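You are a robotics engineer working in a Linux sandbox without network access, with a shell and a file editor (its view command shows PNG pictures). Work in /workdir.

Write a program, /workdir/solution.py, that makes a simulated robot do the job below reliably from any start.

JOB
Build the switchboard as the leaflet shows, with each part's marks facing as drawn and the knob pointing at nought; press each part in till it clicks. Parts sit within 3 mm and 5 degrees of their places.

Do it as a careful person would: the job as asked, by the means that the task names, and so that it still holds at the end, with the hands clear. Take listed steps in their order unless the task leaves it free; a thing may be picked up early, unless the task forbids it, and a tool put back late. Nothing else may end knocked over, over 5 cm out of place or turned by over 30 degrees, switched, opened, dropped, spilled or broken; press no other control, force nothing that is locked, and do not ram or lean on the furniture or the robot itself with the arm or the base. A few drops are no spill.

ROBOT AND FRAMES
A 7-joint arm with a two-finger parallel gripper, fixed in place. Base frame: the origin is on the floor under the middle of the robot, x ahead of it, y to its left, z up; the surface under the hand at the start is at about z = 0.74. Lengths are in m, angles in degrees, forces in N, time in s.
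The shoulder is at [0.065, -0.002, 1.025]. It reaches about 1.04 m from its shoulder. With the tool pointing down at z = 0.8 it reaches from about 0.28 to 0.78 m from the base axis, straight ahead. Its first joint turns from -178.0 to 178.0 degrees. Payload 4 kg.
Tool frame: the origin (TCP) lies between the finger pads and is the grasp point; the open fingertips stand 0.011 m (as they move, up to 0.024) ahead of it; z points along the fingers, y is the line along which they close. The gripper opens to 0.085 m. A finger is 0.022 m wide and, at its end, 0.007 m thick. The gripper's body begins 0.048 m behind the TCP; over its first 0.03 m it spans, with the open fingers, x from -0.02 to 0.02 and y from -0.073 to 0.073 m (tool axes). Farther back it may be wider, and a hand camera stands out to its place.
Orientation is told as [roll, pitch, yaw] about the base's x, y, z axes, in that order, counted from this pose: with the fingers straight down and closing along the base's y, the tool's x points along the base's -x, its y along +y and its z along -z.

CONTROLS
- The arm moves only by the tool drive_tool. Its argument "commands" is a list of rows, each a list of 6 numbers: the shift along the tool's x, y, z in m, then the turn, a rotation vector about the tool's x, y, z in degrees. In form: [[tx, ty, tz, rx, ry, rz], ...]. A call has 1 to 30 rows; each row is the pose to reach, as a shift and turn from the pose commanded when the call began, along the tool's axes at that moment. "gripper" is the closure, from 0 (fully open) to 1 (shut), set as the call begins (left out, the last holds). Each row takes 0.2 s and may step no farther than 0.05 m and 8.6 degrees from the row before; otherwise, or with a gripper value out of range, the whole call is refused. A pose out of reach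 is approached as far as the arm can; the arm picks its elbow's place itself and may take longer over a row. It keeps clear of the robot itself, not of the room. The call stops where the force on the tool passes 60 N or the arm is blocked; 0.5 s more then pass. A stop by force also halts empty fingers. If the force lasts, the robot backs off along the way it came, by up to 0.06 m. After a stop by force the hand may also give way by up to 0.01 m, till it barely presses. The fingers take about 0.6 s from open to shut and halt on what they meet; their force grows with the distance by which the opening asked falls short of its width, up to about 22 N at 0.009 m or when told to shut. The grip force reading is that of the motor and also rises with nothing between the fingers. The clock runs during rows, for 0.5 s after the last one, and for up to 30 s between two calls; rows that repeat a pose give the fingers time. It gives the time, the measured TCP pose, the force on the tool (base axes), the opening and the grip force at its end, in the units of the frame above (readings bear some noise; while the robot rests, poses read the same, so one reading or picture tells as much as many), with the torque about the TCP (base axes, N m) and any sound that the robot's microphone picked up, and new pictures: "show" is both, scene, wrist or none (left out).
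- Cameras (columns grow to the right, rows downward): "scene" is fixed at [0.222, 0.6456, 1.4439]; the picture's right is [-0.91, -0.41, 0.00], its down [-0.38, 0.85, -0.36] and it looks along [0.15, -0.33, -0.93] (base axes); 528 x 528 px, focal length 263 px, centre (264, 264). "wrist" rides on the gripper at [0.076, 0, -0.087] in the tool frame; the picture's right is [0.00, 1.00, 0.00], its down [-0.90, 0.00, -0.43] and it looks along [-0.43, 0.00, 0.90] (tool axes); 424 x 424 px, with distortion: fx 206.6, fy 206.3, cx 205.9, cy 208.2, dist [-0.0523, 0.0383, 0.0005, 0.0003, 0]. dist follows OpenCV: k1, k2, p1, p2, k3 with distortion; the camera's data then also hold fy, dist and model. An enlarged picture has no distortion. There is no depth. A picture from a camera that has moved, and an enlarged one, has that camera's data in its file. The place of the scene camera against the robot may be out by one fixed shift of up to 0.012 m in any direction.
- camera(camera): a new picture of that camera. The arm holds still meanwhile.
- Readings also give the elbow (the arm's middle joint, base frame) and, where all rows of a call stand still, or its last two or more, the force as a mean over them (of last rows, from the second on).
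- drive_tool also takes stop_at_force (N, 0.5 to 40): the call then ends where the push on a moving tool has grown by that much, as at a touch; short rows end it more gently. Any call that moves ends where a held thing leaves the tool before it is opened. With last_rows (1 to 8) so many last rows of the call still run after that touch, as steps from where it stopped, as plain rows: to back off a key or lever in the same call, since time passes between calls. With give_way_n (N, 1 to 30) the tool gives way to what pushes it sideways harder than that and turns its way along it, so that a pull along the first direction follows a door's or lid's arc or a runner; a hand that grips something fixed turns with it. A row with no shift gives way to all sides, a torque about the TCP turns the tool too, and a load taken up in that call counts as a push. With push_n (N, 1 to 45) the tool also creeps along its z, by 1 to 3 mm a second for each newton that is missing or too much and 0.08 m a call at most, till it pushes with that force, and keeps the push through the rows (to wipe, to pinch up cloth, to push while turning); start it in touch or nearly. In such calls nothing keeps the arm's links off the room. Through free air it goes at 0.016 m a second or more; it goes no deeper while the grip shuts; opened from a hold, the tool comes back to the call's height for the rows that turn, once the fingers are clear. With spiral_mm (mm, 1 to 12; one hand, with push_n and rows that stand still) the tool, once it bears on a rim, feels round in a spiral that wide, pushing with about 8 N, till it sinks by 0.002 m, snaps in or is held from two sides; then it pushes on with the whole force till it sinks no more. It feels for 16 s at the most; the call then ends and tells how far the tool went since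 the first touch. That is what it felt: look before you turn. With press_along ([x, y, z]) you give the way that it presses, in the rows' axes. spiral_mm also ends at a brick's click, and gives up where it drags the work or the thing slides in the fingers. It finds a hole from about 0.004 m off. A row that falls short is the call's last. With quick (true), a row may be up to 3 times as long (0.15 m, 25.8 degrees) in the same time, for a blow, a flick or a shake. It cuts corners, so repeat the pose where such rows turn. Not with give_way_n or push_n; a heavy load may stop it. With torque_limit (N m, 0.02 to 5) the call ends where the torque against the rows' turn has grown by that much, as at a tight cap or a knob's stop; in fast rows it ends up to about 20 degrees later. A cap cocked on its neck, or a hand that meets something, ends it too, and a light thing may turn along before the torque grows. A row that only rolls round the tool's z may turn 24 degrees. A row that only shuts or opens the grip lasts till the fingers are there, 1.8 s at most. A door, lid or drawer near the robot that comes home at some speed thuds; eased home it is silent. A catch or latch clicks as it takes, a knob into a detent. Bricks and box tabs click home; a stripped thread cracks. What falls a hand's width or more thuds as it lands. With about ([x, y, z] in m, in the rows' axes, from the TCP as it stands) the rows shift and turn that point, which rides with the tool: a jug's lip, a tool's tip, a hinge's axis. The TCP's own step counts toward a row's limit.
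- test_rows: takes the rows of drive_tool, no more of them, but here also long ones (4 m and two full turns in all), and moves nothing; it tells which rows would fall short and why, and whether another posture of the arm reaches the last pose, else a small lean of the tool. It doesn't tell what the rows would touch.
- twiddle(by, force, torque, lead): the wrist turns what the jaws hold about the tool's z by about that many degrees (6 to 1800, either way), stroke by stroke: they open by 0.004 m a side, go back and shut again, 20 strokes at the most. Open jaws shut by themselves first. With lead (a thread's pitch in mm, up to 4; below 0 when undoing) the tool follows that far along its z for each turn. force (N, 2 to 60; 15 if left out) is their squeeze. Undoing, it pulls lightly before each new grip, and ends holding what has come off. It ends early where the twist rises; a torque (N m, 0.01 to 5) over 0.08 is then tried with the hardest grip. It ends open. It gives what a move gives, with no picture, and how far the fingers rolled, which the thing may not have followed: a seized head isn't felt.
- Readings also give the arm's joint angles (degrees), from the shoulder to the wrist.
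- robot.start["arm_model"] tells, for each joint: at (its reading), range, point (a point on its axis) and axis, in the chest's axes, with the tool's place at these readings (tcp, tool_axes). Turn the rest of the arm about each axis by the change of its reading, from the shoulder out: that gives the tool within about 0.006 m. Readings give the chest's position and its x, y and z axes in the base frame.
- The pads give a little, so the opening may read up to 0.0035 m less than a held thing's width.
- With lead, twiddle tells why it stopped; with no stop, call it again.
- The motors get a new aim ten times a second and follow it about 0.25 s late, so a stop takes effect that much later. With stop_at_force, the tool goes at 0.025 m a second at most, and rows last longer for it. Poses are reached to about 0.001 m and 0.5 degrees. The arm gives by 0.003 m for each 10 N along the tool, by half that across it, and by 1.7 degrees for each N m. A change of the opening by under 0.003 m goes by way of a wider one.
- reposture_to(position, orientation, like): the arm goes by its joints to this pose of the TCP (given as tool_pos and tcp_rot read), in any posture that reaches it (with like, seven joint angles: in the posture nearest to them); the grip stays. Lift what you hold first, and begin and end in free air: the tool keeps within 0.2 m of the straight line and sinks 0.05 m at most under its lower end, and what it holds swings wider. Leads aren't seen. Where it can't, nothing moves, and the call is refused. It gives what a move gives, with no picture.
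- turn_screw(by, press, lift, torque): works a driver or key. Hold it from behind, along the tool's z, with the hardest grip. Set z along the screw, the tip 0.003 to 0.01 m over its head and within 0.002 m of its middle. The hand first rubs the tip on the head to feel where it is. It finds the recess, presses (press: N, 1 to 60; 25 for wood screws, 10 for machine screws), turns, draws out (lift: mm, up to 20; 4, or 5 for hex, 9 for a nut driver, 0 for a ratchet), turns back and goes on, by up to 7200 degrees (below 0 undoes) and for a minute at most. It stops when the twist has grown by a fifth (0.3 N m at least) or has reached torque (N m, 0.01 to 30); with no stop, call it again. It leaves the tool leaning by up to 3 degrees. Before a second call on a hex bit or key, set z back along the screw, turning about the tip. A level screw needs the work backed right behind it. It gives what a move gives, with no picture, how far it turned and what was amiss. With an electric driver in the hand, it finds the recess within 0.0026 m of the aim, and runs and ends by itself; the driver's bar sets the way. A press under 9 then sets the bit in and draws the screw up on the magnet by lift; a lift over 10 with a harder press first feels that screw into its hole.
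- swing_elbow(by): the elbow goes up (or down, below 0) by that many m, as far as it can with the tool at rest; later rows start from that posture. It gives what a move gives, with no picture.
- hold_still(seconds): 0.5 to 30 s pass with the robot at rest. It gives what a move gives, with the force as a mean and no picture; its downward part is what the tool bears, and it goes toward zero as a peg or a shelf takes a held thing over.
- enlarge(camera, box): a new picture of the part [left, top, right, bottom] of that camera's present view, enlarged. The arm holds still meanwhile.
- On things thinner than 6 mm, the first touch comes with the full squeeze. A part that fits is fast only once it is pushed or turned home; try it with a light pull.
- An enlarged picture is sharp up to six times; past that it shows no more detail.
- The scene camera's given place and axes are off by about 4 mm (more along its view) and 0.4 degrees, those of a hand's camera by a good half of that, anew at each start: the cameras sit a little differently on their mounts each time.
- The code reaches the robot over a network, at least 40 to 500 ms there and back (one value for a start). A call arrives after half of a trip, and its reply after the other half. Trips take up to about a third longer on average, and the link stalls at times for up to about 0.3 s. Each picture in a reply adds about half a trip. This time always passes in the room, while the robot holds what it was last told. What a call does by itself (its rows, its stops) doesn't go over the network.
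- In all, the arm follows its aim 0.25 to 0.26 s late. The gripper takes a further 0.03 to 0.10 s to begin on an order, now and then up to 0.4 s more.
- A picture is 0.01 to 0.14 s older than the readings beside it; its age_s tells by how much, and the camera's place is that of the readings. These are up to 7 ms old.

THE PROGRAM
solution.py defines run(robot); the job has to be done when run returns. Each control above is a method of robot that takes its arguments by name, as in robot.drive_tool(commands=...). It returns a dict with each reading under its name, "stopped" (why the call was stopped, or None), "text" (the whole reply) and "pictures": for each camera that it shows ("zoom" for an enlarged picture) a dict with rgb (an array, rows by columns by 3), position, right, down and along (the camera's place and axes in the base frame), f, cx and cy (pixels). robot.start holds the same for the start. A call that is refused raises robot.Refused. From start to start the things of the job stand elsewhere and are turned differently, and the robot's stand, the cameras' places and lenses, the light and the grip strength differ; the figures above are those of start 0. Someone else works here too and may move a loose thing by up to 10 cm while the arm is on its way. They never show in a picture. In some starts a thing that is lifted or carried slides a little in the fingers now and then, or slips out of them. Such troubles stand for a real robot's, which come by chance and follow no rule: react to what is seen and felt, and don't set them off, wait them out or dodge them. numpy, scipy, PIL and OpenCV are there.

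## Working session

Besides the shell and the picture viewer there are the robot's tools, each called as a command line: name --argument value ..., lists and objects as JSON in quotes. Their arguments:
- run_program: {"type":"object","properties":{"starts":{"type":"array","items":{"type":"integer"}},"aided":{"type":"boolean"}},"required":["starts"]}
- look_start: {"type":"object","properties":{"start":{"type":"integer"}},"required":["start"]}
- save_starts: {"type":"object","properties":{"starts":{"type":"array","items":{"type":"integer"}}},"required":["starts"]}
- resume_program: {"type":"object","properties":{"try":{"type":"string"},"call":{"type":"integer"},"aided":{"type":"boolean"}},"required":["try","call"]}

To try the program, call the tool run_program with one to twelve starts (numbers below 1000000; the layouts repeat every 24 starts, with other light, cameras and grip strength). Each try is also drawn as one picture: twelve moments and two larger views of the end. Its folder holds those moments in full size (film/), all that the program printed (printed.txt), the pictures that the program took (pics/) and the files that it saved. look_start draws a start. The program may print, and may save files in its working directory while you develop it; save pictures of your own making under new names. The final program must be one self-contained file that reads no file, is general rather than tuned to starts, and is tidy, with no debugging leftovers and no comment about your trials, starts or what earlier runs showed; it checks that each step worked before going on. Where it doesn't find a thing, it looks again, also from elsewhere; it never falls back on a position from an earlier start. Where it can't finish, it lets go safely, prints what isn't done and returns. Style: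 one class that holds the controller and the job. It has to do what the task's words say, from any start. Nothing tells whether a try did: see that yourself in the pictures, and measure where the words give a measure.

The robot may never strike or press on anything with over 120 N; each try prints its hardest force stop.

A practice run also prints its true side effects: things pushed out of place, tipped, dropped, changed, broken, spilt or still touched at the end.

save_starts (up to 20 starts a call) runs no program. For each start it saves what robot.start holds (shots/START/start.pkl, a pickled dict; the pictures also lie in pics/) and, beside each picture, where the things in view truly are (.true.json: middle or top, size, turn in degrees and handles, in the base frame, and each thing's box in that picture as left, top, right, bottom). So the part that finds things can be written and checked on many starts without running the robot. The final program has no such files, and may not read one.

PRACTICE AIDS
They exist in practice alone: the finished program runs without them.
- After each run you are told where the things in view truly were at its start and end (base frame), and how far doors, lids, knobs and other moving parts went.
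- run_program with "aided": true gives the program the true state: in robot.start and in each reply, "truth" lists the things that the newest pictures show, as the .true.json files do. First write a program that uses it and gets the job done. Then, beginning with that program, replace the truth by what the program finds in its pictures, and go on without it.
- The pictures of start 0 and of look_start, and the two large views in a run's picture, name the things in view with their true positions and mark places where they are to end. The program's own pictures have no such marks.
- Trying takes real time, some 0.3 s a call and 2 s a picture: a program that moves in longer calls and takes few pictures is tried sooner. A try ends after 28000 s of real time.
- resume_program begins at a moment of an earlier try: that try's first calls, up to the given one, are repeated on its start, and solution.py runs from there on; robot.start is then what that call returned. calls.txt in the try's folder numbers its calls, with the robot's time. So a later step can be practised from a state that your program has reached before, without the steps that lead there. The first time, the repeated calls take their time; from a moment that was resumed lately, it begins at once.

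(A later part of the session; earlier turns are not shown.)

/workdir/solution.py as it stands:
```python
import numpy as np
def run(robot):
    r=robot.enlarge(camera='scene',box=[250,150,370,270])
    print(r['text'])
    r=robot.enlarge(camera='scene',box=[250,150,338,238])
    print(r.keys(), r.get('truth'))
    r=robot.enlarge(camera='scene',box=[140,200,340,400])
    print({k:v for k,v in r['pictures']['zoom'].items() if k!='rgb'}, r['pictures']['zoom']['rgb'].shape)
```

View /workdir/runs/004_start10/film.png

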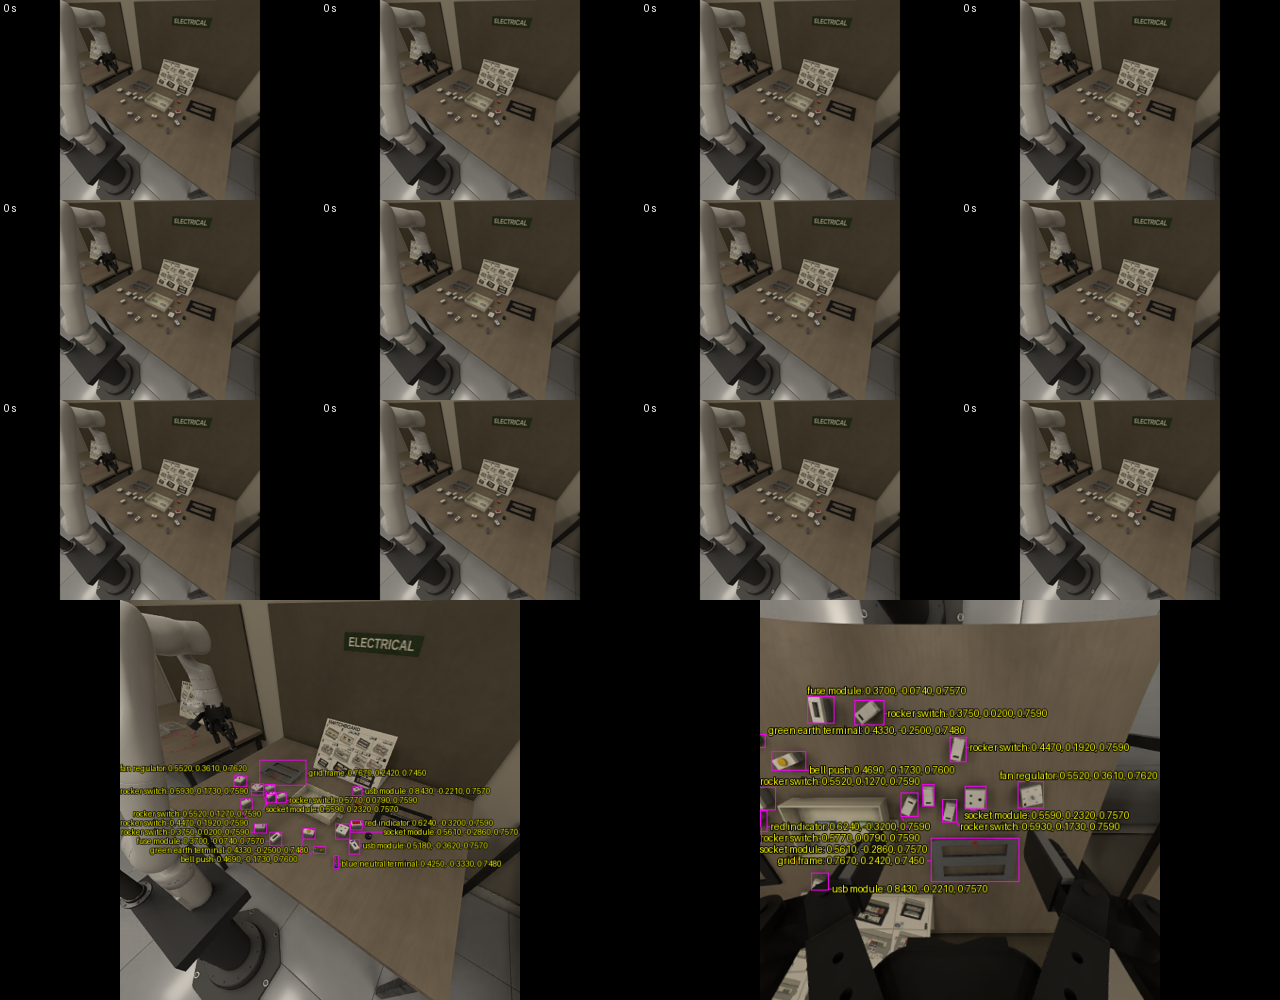

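View /workdir/runs/004_start10/pics/001_zoom.png

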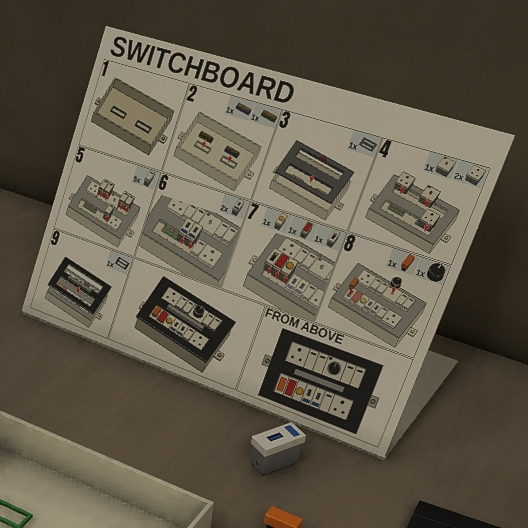

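View /workdir/runs/004_start10/pics/003_zoom.png

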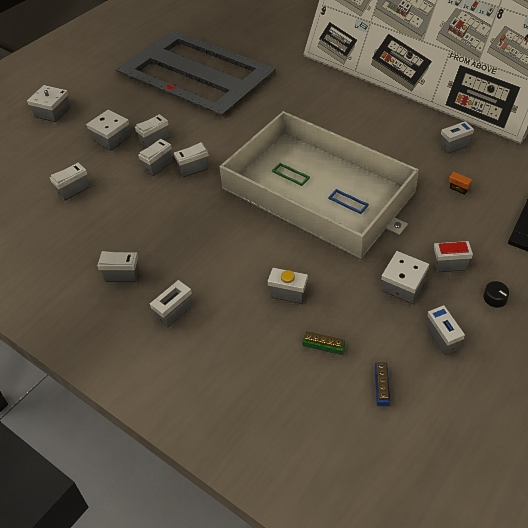

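```bash
cd /workdir; cat > dev/g.py <<'E'
import json,numpy as np,cv2
from PIL import Image
def load(path):
    c=json.load(open(path+'.json')); c={k:(np.array(v) if isinstance(v,list) else v) for k,v in c.items()}
    c['rgb']=np.array(Image.open(path+'.png').convert('RGB')); return c
def ray(c,uv):
    uv=np.asarray(uv,float)
    x=(uv[...,0]-c['cx'])/c['f']; y=(uv[...,1]-c['cy'])/c.get('fy',c['f'])
    return x[...,None]*c['right']+y[...,None]*c['down']+c['along']
def hit(c,uv,z):
    d=ray(c,uv); return c['position']+d*((z-c['position'][2])/d[...,2])[...,None]
def proj(c,P):
    d=np.asarray(P,float)-c['position']; z=d@c['along']
    return np.stack([c['cx']+c['f']*(d@c['right'])/z, c['cy']+c.get('fy',c['f'])*(d@c['down'])/z],-1)
E
python3 -c "
import sys; sys.path.insert(0,'dev')
from g import *
c=load('runs/004_start10/pics/001_zoom')
print(hit(c,[[23,312],[385,458],[458,358]],0.74))
for z in (0.9,0.95,1.0): print(hit(c,[[106,27],[514,135]],z))
c=load('runs/004_start10/pics/003_zoom')
print(hit(c,[[222,190],[360,256],[418,190]],0.74))
for z in (0.77,0.78,0.79): print(hit(c,[[220,168],[361,236],[418,170],[283,113]],z))
print(hit(c,[[497,290],[460,180]],0.755))
"

```

```text
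[[ 0.92292968  0.12902682  0.74      ]
 [ 0.91004213 -0.2954819   0.74      ]
 [ 1.10329187 -0.298211    0.74      ]]
[[ 1.30844234  0.26671856  0.9       ]
 [ 1.29073462 -0.25491343  0.9       ]]
[[ 1.19419322  0.1971445   0.95      ]
 [ 1.17810354 -0.27682375  0.95      ]]
[[ 1.07994411  0.12757043  1.        ]
 [ 1.06547245 -0.29873407  1.        ]]
[[ 0.56942189  0.02826547  0.74      ]
 [ 0.57445839 -0.20445514  0.74      ]
 [ 0.72715856 -0.20983893  0.74      ]]
[[ 0.5809749   0.03762122  0.77      ]
 [ 0.58204372 -0.20019727  0.77      ]
 [ 0.73504746 -0.20261256  0.77      ]
 [ 0.7342959   0.0373356   0.77      ]]
[[ 0.57325377  0.0297606   0.78      ]
 [ 0.57430681 -0.2045461   0.78      ]
 [ 0.72505119 -0.20692573  0.78      ]
 [ 0.72431073  0.0294792   0.78      ]]
[[ 0.56553264  0.02189998  0.79      ]
 [ 0.5665699  -0.20889493  0.79      ]
 [ 0.71505492 -0.21123889  0.79      ]
 [ 0.71432556  0.0216228   0.79      ]]
[[ 0.61082515 -0.38067154  0.755     ]
 [ 0.76481129 -0.25686806  0.755     ]]
```

```bash
cd /workdir; cat > dev/lib.py <<'E'
import numpy as np, cv2, pickle
from scipy.spatial.transform import Rotation as Rot
R0=np.diag([-1.,1,-1])
def ori(yaw,pitch=0,roll=0): return Rot.from_euler('xyz',[roll,pitch,yaw],degrees=True).as_matrix()@R0
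def Rz(a): return Rot.from_euler('z',a,degrees=True).as_matrix()
class A:
    def __init__(s,robot):
        s.r=robot; s.take(robot.start); s.cp=s.p.copy(); s.cR=s.R.copy()
    def take(s,rep):
        s.rep=rep
        if 'tool_pos' in rep:
            s.p=np.array(rep['tool_pos']); s.R=Rot.from_euler('xyz',rep['tcp_rot'],degrees=True).as_matrix()@R0
            s.q=rep['joint angles']
    def sync(s): s.cp=s.p.copy(); s.cR=s.R.copy()
    def go(s,p,R=None,step=0.045,turn=8.,**kw):
        p=np.array(p,float); R=s.cR if R is None else R
        rv=Rot.from_matrix(s.cR.T@R).as_rotvec(degrees=True); d=s.cR.T@(p-s.cp)
        n=int(max(1,np.ceil(np.linalg.norm(d)/step),np.ceil(np.linalg.norm(rv)/turn)))
        if n>29:
            s.go(s.cp+(p-s.cp)/2,s.cR@Rot.from_rotvec(rv/2,degrees=True).as_matrix(),step,turn,**kw)
            return s.go(p,R,step,turn,**kw)
        rows=[[float(x) for x in np.r_[d,rv]*(i+1)/n] for i in range(n)]
        rep=s.r.drive_tool(commands=rows,**kw); s.take(rep)
        s.cp,s.cR=p,R
        if rep['stopped']: s.sync()
        return rep
    def grip(s,g,n=3,**kw):
        rep=s.r.drive_tool(commands=[[0]*6]*n,gripper=g,**kw); s.take(rep); return rep
    def say(s,tag=''):
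        r=s.rep
        print(tag,'t',r['clock'],'p',r['tool_pos'],'err',np.round((s.p-s.cp)*1e3,1),'rot',r['tcp_rot'],'F',r['contact_force'],'M',r['moment'],'w',r['grip_width'],r['grip_force'],'q',r['joint angles'],r['stopped'] or '')
    def zoom(s,P,half,cam='wrist'):
        pc=s.p+s.R@np.array([0.076,0,-0.087]); ax=s.R@np.array([[0,1,0],[-0.9023,0,-0.4311],[-0.4311,0,0.9023]]).T
        d=ax.T@(np.array(P)-pc); x,y=d[:2]/d[2]; r2=x*x+y*y; k=1-0.0523*r2+0.0383*r2*r2
        u,v=205.9+206.6*x*k,208.2+206.3*y*k
        u=min(max(u,half),424-half); v=min(max(v,half),424-half)
        return s.r.enlarge(camera=cam,box=[int(u-half),int(v-half),int(u-half)+2*half,int(v-half)+2*half])
E
cat > dev/e1.py <<'E'
def run(robot):
    a=A(robot); a.say()
    a.go([0.68,-0.085,0.93],ori(0,-50)); a.say()
    print(a.rep['text'])
    robot.camera(camera='wrist')
    o=np.array([0.923,0.129,0.74]); ex=np.array([-0.013,-0.425,0]); ey=np.array([0.156,0,0.26])
    a.go([0.72,-0.085,0.92],ori(0,-25)); a.say()
    robot.camera(camera='wrist')
    for j in (0.76,0.47,0.17):
        for i in (0.14,0.38,0.62,0.86):
            a.zoom(o+ex*i+ey*j,40)
E
cat dev/lib.py dev/e1.py > solution.py
```

```text
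(no output)
```

run_program --starts '[10]'

```text
start 10: the program ran to its end; ended at 7 s after 16 calls; force stops 0; side effects: none; picture: runs/005_start10/film.png
truly, at the start (base frame, m): green earth terminal middle [0.433, -0.25, 0.748], turned 109.0 degrees; blue neutral terminal middle [0.425, -0.333, 0.748], turned 34.0 degrees; grid frame middle [0.767, 0.242, 0.745], turned 92.0 degrees; socket module middle [0.559, 0.232, 0.757], turned -1.0 degrees; rocker switch middle [0.552, 0.127, 0.759], turned -92.0 degrees; rocker switch middle [0.593, 0.173, 0.759], turned -102.0 degrees; fan regulator middle [0.552, 0.361, 0.762], turned -165.0 degrees; rocker switch middle [0.577, 0.079, 0.759], turned 62.0 degrees; rocker switch middle [0.447, 0.192, 0.759], turned -102.0 degrees; fuse module middle [0.37, -0.074, 0.757], turned 85.0 degrees; red indicator middle [0.624, -0.32, 0.759], turned 39.0 degrees; bell push middle [0.469, -0.173, 0.76], turned 20.0 degrees; usb module middle [0.843, -0.221, 0.757], turned 61.0 degrees; usb module middle [0.518, -0.362, 0.757], turned 148.0 degrees; rocker switch middle [0.375, 0.02, 0.759], turned -147.0 degrees; socket module middle [0.561, -0.286, 0.757], turned 95.0 degrees
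truly, at the end (base frame, m): green earth terminal middle [0.433, -0.25, 0.748], turned 109.0 degrees; blue neutral terminal middle [0.425, -0.333, 0.748], turned 34.0 degrees; grid frame middle [0.767, 0.242, 0.745], turned 92.0 degrees; socket module middle [0.559, 0.232, 0.757], turned -1.0 degrees; rocker switch middle [0.552, 0.127, 0.759], turned -92.0 degrees; rocker switch middle [0.593, 0.173, 0.759], turned -102.0 degrees; fan regulator middle [0.552, 0.361, 0.762], turned -165.0 degrees; rocker switch middle [0.577, 0.079, 0.759], turned 62.0 degrees; rocker switch middle [0.447, 0.192, 0.759], turned -102.0 degrees; fuse module middle [0.37, -0.074, 0.757], turned 85.0 degrees; red indicator middle [0.624, -0.32, 0.759], turned 39.0 degrees; bell push middle [0.469, -0.173, 0.76], turned 20.0 degrees; usb module middle [0.843, -0.221, 0.757], turned 61.0 degrees; usb module middle [0.518, -0.362, 0.757], turned 148.0 degrees; rocker switch middle [0.375, 0.02, 0.759], turned -147.0 degrees; socket module middle [0.561, -0.286, 0.757], turned 95.0 degrees
 t 0.0 p [0.4396, 0.1864, 1.0854] err [0. 0. 0.] rot [0.0, 0.0, 0.0] F [0.1, -0.2, 0.5] M [-0.01, -0.04, 0.02] w 0.0849 0.1 q [-3.2, 20.0, -42.6, 80.2, 13.5, 84.9, 141.2] 
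 t 2.6 p [0.6809, -0.0866, 0.928] err [ 0.9 -1.6 -2. ] rot [0.2, -50.0, -0.2] F [-1.0, -0.4, 0.9] M [0.02, -0.04, -0.01] w 0.0849 0.1 q [-7.8, 30.7, 6.9, 114.9, 40.8, -19.8, 147.0] 
clock: 2.6
tool_pos: [0.6809, -0.0866, 0.928]
tcp_rot: [0.2, -50.0, -0.2]
contact_force: [-1.0, -0.4, 0.9]
moment: [0.02, -0.04, -0.01]
grip_width: 0.0849
grip_force: 0.1
joint angles: [-7.8, 30.7, 6.9, 114.9, 40.8, -19.8, 147.0]
elbow: [0.2725, -0.0374, 1.3856]
joints allow a turn about the tool's z of: [360.0, -120.0]
chest position: [-0.0001, 0.0, 1.0248]
chest axes: [[1.0, 0.0, 0.0], [0.0, 1.0, 0.0], [0.0, 0.0, 1.0]]
 t 4.9 p [0.7201, -0.0855, 0.9208] err [ 0.1 -0.5  0.8] rot [0.3, -24.8, 0.0] F [0.4, 0.3, -0.1] M [-0.04, 0.01, 0.01] w 0.0849 0.1 q [-35.3, 48.7, -50.6, 79.2, 48.5, 46.6, 155.9]
```

```bash
cd /workdir; ls runs/005_start10/pics | tr '\n' ' '; cat > dev/mm.py <<'E'
import sys,glob,numpy as np
from PIL import Image,ImageDraw
out=sys.argv[1]; cols=int(sys.argv[2]); sz=int(sys.argv[3]); fs=sys.argv[4:]
rows=(len(fs)+cols-1)//cols
M=Image.new('RGB',(cols*sz,rows*sz))
for i,f in enumerate(fs):
    im=Image.open(f).convert('RGB'); k=sz/max(im.size); im=im.resize((int(im.size[0]*k),int(im.size[1]*k)),Image.LANCZOS)
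    ImageDraw.Draw(im).text((2,2),f.split('/')[-1][:-4],fill=(255,255,0))
    M.paste(im,((i%cols)*sz,(i//cols)*sz))
M.save(out)
E
python3 dev/mm.py dev/a.png 4 424 runs/005_start10/pics/*zoom.png;  python3 dev/mm.py dev/b.png 3 424 runs/005_start10/pics/*wrist.png
```

```text
000_scene.json 000_scene.png 000_wrist.json 000_wrist.png 002_wrist.json 002_wrist.png 004_wrist.json 004_wrist.png 005_zoom.json 005_zoom.png 007_zoom.json 007_zoom.png 008_zoom.json 008_zoom.png 009_zoom.json 009_zoom.png 010_zoom.json 010_zoom.png 011_zoom.json 011_zoom.png 012_zoom.json 012_zoom.png 013_zoom.json 013_zoom.png 014_zoom.json 014_zoom.png 015_zoom.json 015_zoom.png 016_zoom.json 016_zoom.png 017_zoom.json 017_zoom.png 
```

View /workdir/dev/a.png

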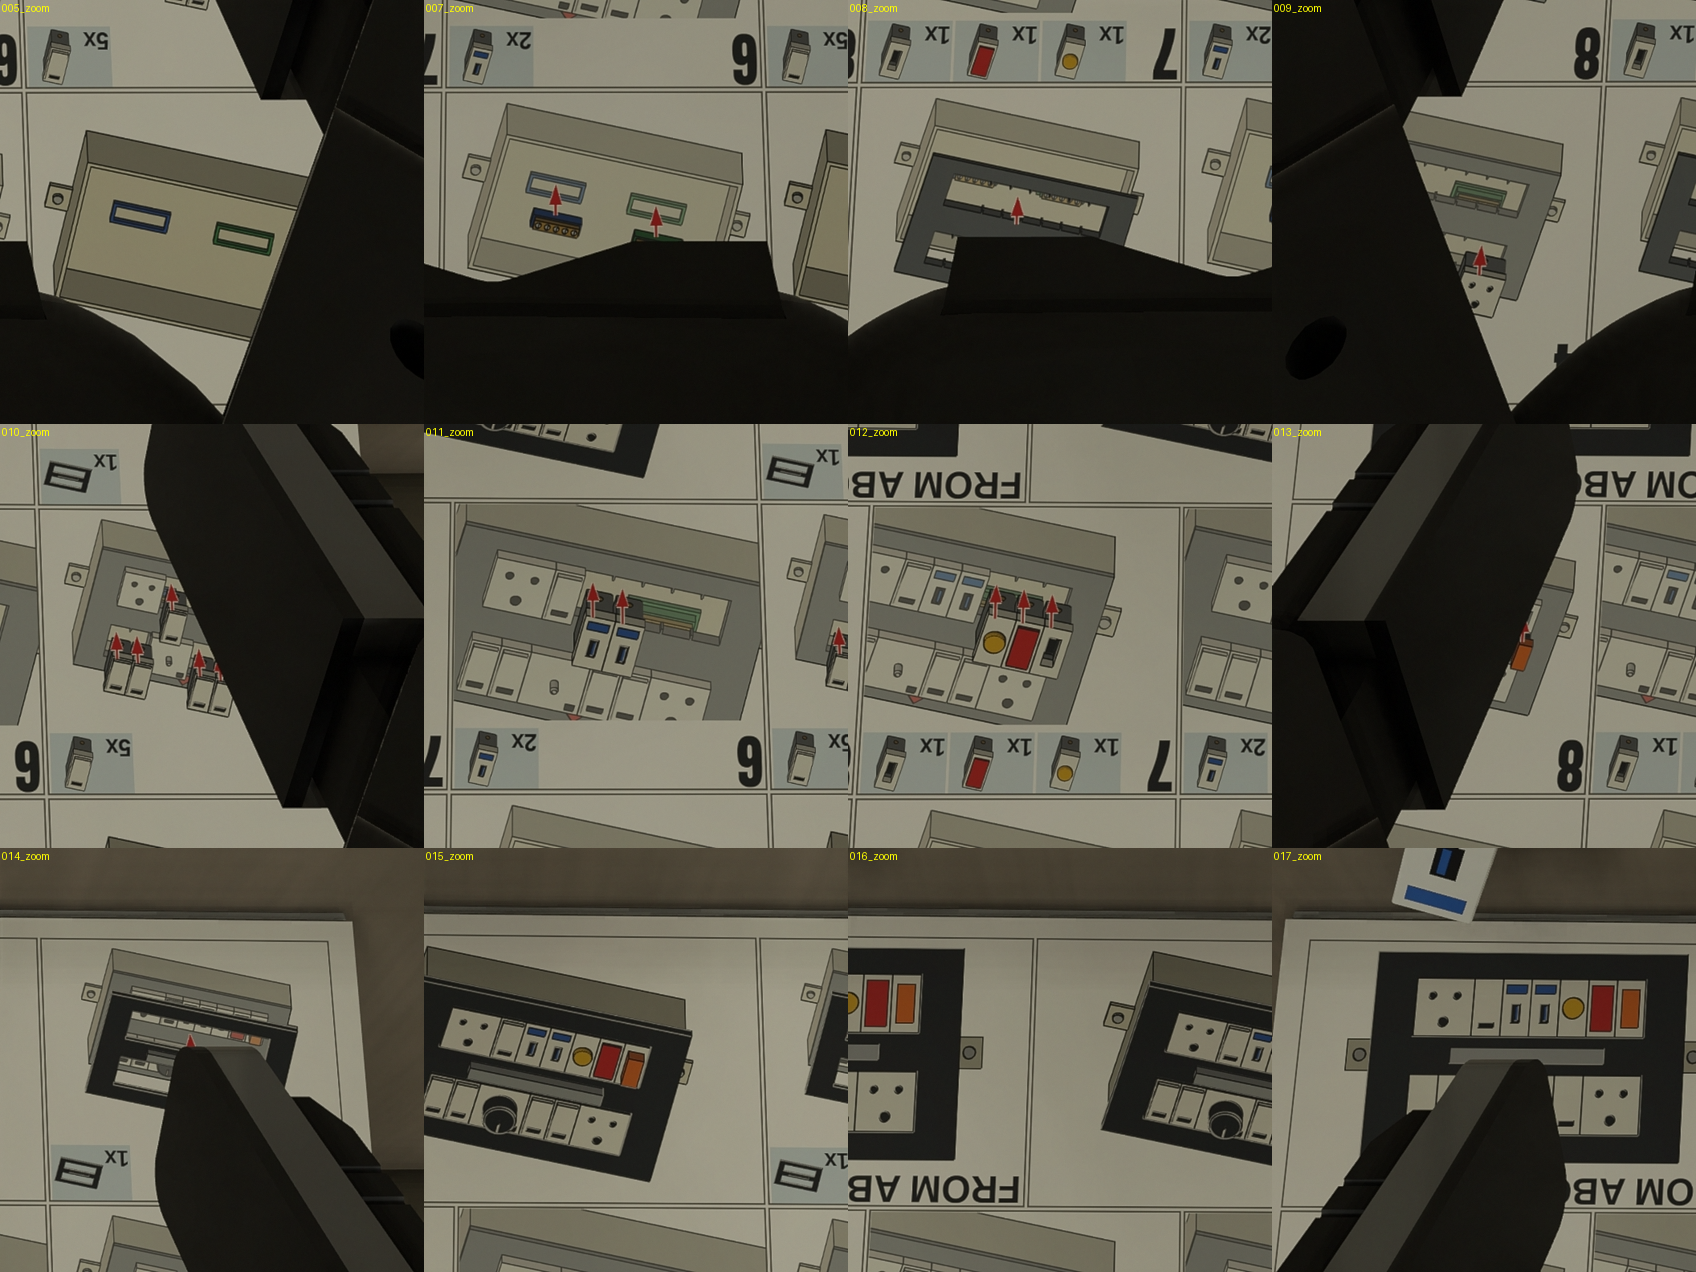

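View /workdir/dev/b.png

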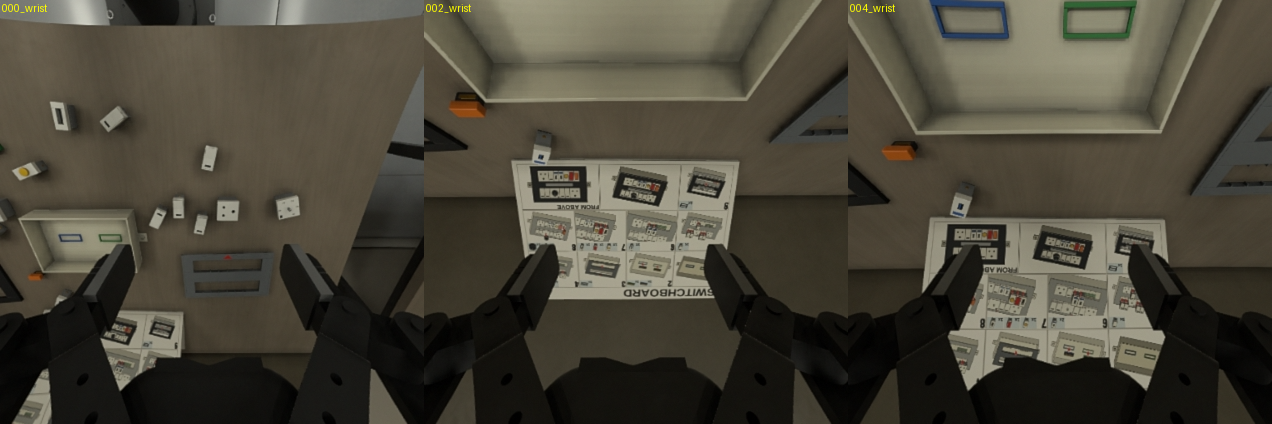

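```bash
cd /workdir; cat > dev/e1.py <<'E'
def run(robot):
    a=A(robot)
    o=np.array([0.923,0.129,0.74]); ex=np.array([-0.013,-0.425,0]); ey=np.array([0.156,0,0.26])
    for y,cols in ((0.03,(0.14,0.38)),(-0.2,(0.62,0.86))):
        a.go([0.80,y,1.04],ori(0,-48)); a.say()
        robot.camera(camera='wrist')
        for j in (0.74,0.46,0.17):
            for i in (cols if j>0.2 else ((0.14,0.43) if y>0 else (0.81,))):
                a.zoom(o+ex*i+ey*j,36)
E
cat dev/lib.py dev/e1.py > solution.py
```

```text
(no output)
```

run_program --starts '[10]'

```text
start 10: the program ran to its end; ended at 6 s after 15 calls; force stops 0; side effects: none; picture: runs/006_start10/film.png
truly, at the start (base frame, m): green earth terminal middle [0.433, -0.25, 0.748], turned 109.0 degrees; blue neutral terminal middle [0.425, -0.333, 0.748], turned 34.0 degrees; grid frame middle [0.767, 0.242, 0.745], turned 92.0 degrees; socket module middle [0.559, 0.232, 0.757], turned -1.0 degrees; rocker switch middle [0.552, 0.127, 0.759], turned -92.0 degrees; rocker switch middle [0.593, 0.173, 0.759], turned -102.0 degrees; fan regulator middle [0.552, 0.361, 0.762], turned -165.0 degrees; rocker switch middle [0.577, 0.079, 0.759], turned 62.0 degrees; rocker switch middle [0.447, 0.192, 0.759], turned -102.0 degrees; fuse module middle [0.37, -0.074, 0.757], turned 85.0 degrees; red indicator middle [0.624, -0.32, 0.759], turned 39.0 degrees; bell push middle [0.469, -0.173, 0.76], turned 20.0 degrees; usb module middle [0.843, -0.221, 0.757], turned 61.0 degrees; usb module middle [0.518, -0.362, 0.757], turned 148.0 degrees; rocker switch middle [0.375, 0.02, 0.759], turned -147.0 degrees; socket module middle [0.561, -0.286, 0.757], turned 95.0 degrees
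truly, at the end (base frame, m): green earth terminal middle [0.433, -0.25, 0.748], turned 109.0 degrees; blue neutral terminal middle [0.425, -0.333, 0.748], turned 34.0 degrees; grid frame middle [0.767, 0.242, 0.745], turned 92.0 degrees; socket module middle [0.559, 0.232, 0.757], turned -1.0 degrees; rocker switch middle [0.552, 0.127, 0.759], turned -92.0 degrees; rocker switch middle [0.593, 0.173, 0.759], turned -102.0 degrees; rocker switch middle [0.577, 0.079, 0.759], turned 62.0 degrees; rocker switch middle [0.447, 0.192, 0.759], turned -102.0 degrees; fuse module middle [0.37, -0.074, 0.757], turned 85.0 degrees; red indicator middle [0.624, -0.32, 0.759], turned 39.0 degrees; bell push middle [0.469, -0.173, 0.76], turned 20.0 degrees; usb module middle [0.843, -0.221, 0.757], turned 61.0 degrees; usb module middle [0.518, -0.362, 0.757], turned 148.0 degrees; rocker switch middle [0.375, 0.02, 0.759], turned -147.0 degrees; socket module middle [0.561, -0.286, 0.757], turned 95.0 degrees; regulator knob middle [0.61, -0.39, 0.748], turned 170.0 degrees
 t 2.4 p [0.8014, 0.0291, 1.0385] err [ 1.4 -0.9 -1.5] rot [0.2, -47.9, -0.1] F [-1.2, -0.1, 1.4] M [0.0, -0.01, -0.04] w 0.0849 0.1 q [-11.4, 35.2, -24.4, 81.5, 45.1, 22.4, 141.5] 
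 t 5.3 p [0.8003, -0.1975, 1.0391] err [ 0.3  2.5 -0.9] rot [0.3, -48.1, -0.1] F [0.7, 1.3, -0.6] M [-0.01, 0.05, -0.08] w 0.0849 0.0 q [-47.8, 48.6, -55.7, 72.7, 47.7, 30.4, 168.7]
```

```bash
cd /workdir; python3 -c "
import glob,numpy as np
from PIL import Image
fs=sorted(glob.glob('runs/006_start10/pics/*zoom.png'))
ims=[np.array(Image.open(f).convert('RGB'))[::-1,::-1] for f in fs]
print(len(ims),ims[0].shape)
ims=[np.clip(i*1.6,0,255).astype('uint8') for i in ims]
o=[0,1,6,7,2,3,8,9,4,5,10,10]
M=np.vstack([np.hstack([ims[k] for k in o[4*r:4*r+4]]) for r in range(3)])
Image.fromarray(M).save('dev/leaflet.png')
"
```

```text
11 (424, 424, 3)
```

View /workdir/dev/leaflet.png

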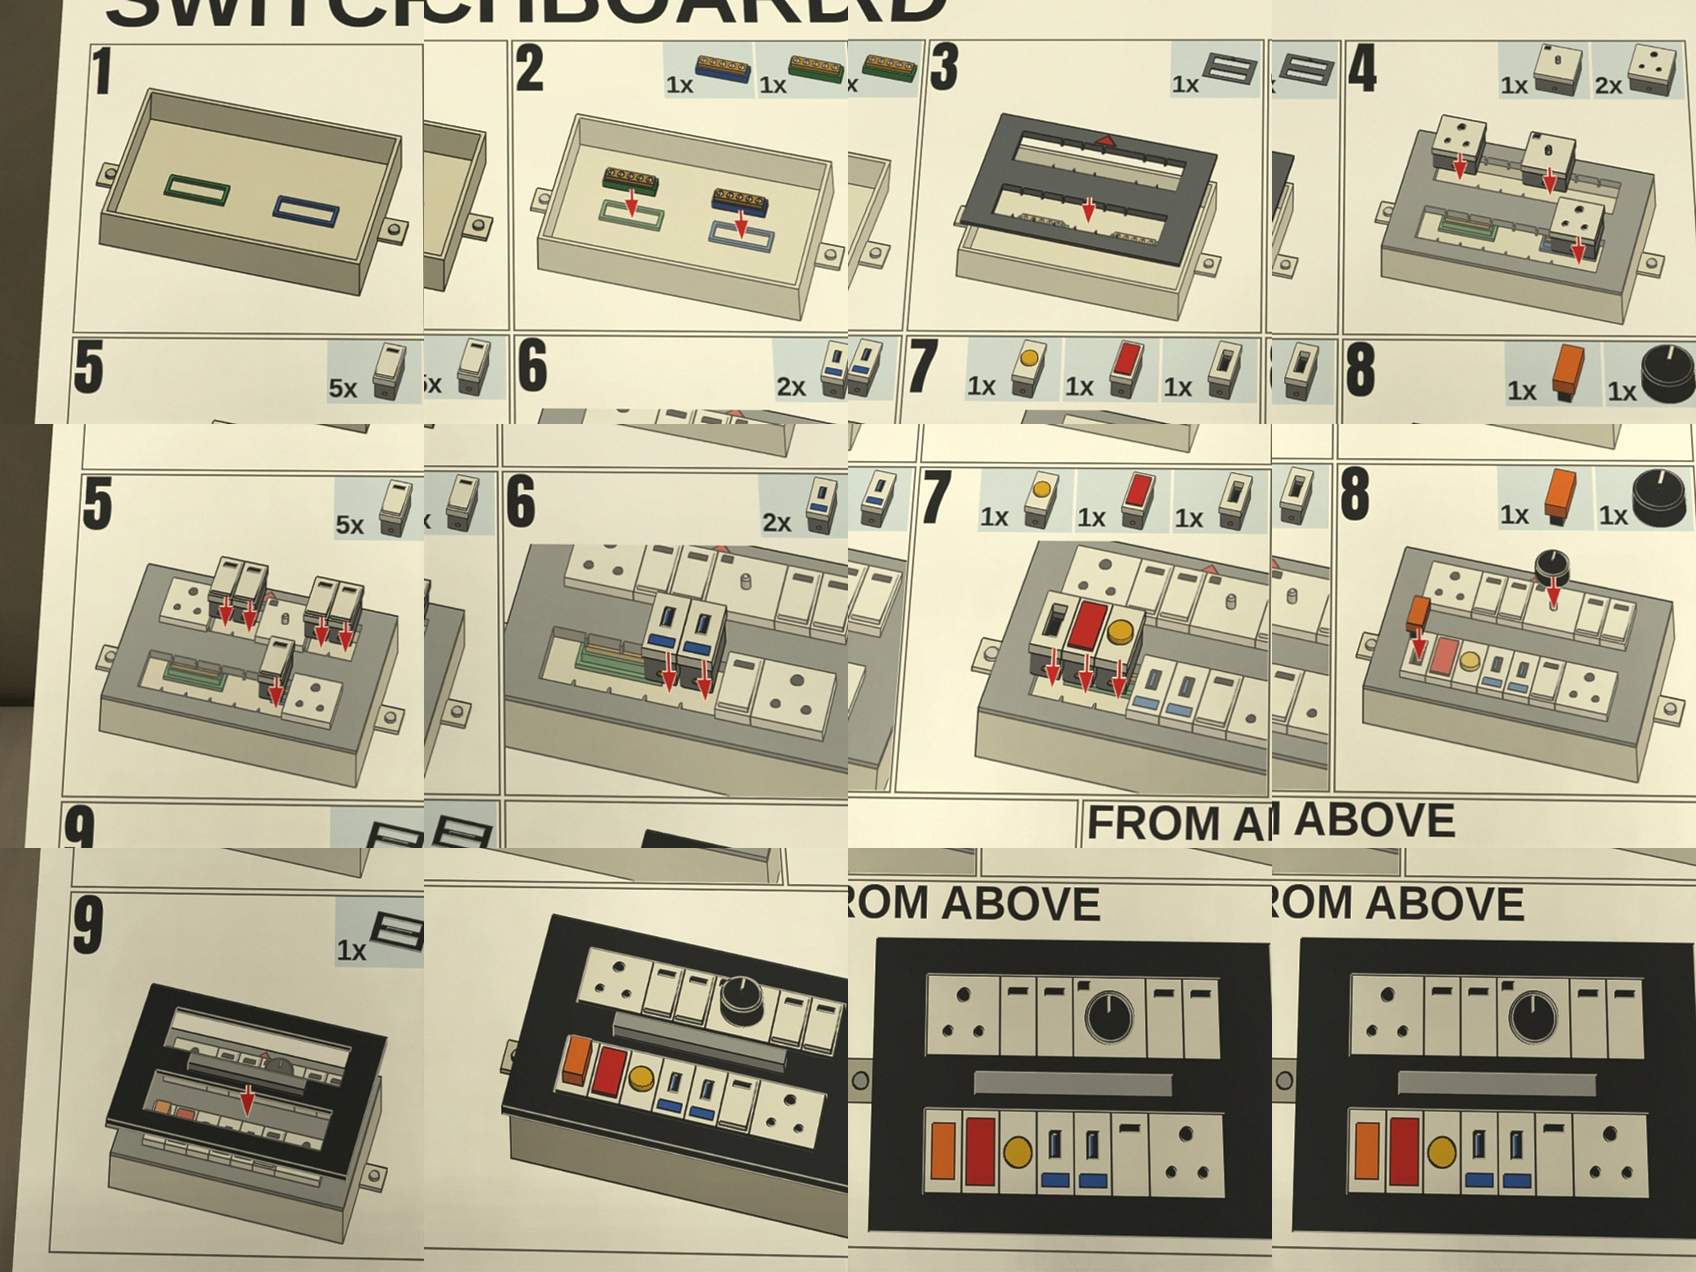

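```bash
cd /workdir
cat > dev/e1.py <<'E'
def run(robot):
    a=A(robot)
    things=[('reg',[0.552,0.361]),('sock',[0.559,0.232]),('rock',[0.447,0.192]),('fuse',[0.37,-0.074]),('bell',[0.469,-0.173]),('green',[0.433,-0.25]),('usb',[0.518,-0.362]),('knob',[0.61,-0.39]),('red',[0.624,-0.32]),('carrier',[0.762,-0.265])]
    a.go([0.5,0.2,1.0],ori(0))
    for n,(x,y) in things:
        a.go([x+0.05,y,0.86],ori(0)); a.say(n)
        a.zoom([x,y,0.765],36)
        a.go([x-0.03,y,0.83],ori(0,-25))
        a.zoom([x,y,0.755],42)
E
cat dev/lib.py dev/e1.py > solution.py
```

```text
(no output)
```

run_program --starts '[10]'

```text
start 10: the program ran to its end; ended at 40 s after 41 calls; force stops 0; side effects: none; picture: runs/007_start10/film.png
truly, at the start (base frame, m): green earth terminal middle [0.433, -0.25, 0.748], turned 109.0 degrees; blue neutral terminal middle [0.425, -0.333, 0.748], turned 34.0 degrees; grid frame middle [0.767, 0.242, 0.745], turned 92.0 degrees; socket module middle [0.559, 0.232, 0.757], turned -1.0 degrees; rocker switch middle [0.552, 0.127, 0.759], turned -92.0 degrees; rocker switch middle [0.593, 0.173, 0.759], turned -102.0 degrees; fan regulator middle [0.552, 0.361, 0.762], turned -165.0 degrees; rocker switch middle [0.577, 0.079, 0.759], turned 62.0 degrees; rocker switch middle [0.447, 0.192, 0.759], turned -102.0 degrees; fuse module middle [0.37, -0.074, 0.757], turned 85.0 degrees; red indicator middle [0.624, -0.32, 0.759], turned 39.0 degrees; bell push middle [0.469, -0.173, 0.76], turned 20.0 degrees; usb module middle [0.843, -0.221, 0.757], turned 61.0 degrees; usb module middle [0.518, -0.362, 0.757], turned 148.0 degrees; rocker switch middle [0.375, 0.02, 0.759], turned -147.0 degrees; socket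 module middle [0.561, -0.286, 0.757], turned 95.0 degrees
truly, at the end (base frame, m): grid frame middle [0.767, 0.242, 0.745], turned 92.0 degrees; socket module middle [0.559, 0.232, 0.757], turned -1.0 degrees; rocker switch middle [0.552, 0.127, 0.759], turned -92.0 degrees; rocker switch middle [0.593, 0.173, 0.759], turned -102.0 degrees; fan regulator middle [0.552, 0.361, 0.762], turned -165.0 degrees; rocker switch middle [0.577, 0.079, 0.759], turned 62.0 degrees; rocker switch middle [0.447, 0.192, 0.759], turned -102.0 degrees; fuse module middle [0.37, -0.074, 0.757], turned 85.0 degrees; red indicator middle [0.624, -0.32, 0.759], turned 39.0 degrees; bell push middle [0.469, -0.173, 0.76], turned 20.0 degrees; usb module middle [0.843, -0.221, 0.757], turned 61.0 degrees; usb module middle [0.518, -0.362, 0.757], turned 148.0 degrees; rocker switch middle [0.375, 0.02, 0.759], turned -147.0 degrees; socket module middle [0.561, -0.286, 0.757], turned 95.0 degrees; regulator knob middle [0.61, -0.39, 0.748], turned 170.0 degrees; fuse carrier middle [0.759, -0.268, 0.752], turned 179.0 degrees
reg t 3.3 p [0.6016, 0.3637, 0.8585] err [-0.4  2.7 -1.5] rot [-0.1, 0.1, 0.0] F [0.3, -0.1, -1.2] M [0.0, -0.01, 0.0] w 0.0849 0.1 q [22.9, 60.3, -32.1, 48.8, 28.3, 77.1, 132.9] 
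sock t 6.8 p [0.6094, 0.2302, 0.8592] err [ 0.4 -1.8 -0.8] rot [0.1, -0.2, -0.2] F [-0.7, -0.2, 0.0] M [0.0, 0.0, 0.0] w 0.0849 0.2 q [5.1, 53.9, -38.9, 67.2, 32.8, 69.2, 136.6] 
rock t 10.2 p [0.4963, 0.1914, 0.8611] err [-0.7 -0.6  1.1] rot [0.0, -0.4, -0.1] F [0.4, 0.9, -0.4] M [0.01, -0.02, 0.0] w 0.0849 0.0 q [-3.2, 42.1, -44.0, 95.3, 34.1, 56.5, 127.1] 
fuse t 15.2 p [0.4206, -0.076, 0.8641] err [ 0.6 -2.   4.1] rot [0.1, 0.0, 0.1] F [-0.5, -0.6, 0.1] M [-0.01, -0.03, -0.03] w 0.0849 0.0 q [-56.1, 42.1, -67.6, 115.0, 47.6, 56.9, 144.4] 
bell t 19.5 p [0.536, -0.1743, 0.8486] err [ 17.   -1.3 -11.4] rot [0.4, 5.8, 0.1] F [-0.2, -0.5, -1.4] M [0.0, 0.03, -0.01] w 0.0849 0.3 q [-51.4, 62.9, -70.8, 82.0, 57.1, 82.2, 158.3] 
green t 22.6 p [0.5019, -0.2505, 0.8555] err [18.9 -0.5 -4.5] rot [0.4, 5.5, 0.1] F [0.4, -0.7, -0.4] M [0.02, 0.03, 0.01] w 0.0849 0.1 q [-61.0, 63.3, -73.1, 82.0, 58.9, 84.0, 166.3] 
usb t 27.2 p [0.5608, -0.3409, 0.8413] err [ -7.2  21.1 -18.7] rot [0.0, 1.1, -0.1] F [-0.3, -0.5, 0.4] M [0.0, -0.02, 0.02] w 0.0849 0.1 q [-58.8, 85.4, -104.2, 63.1, 92.2, 105.9, 175.3] 
knob t 30.5 p [0.5853, -0.3565, 0.8305] err [-74.7  33.5 -29.5] rot [-0.1, -8.6, 0.1] F [0.3, -0.3, -0.2] M [0.02, -0.02, 0.03] w 0.0849 0.1 q [-63.5, 86.3, -102.8, 68.0, 92.2, 94.7, 175.5] 
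red t 33.6 p [0.5959, -0.2894, 0.8325] err [-78.1  30.6 -27.5] rot [0.0, -8.6, -0.3] F [0.4, 0.6, 0.2] M [0.03, -0.03, 0.02] w 0.0849 0.2 q [-60.4, 85.8, -102.3, 75.2, 91.3, 94.7, 164.6] 
carrier t 37.5 p [0.7328, -0.2317, 0.8522] err [-79.2  33.3  -7.8] rot [-0.1, -8.7, 0.0] F [0.2, -0.5, -0.7] M [0.04, 0.0, 0.02] w 0.0849 0.0 q [-37.5, 82.9, -100.8, 43.4, 93.9, 94.0, 173.9]
```

```bash
cd /workdir; python3 dev/mm.py dev/a.png 5 380 runs/007_start10/pics/*zoom.png
```

```text
(no output)
```

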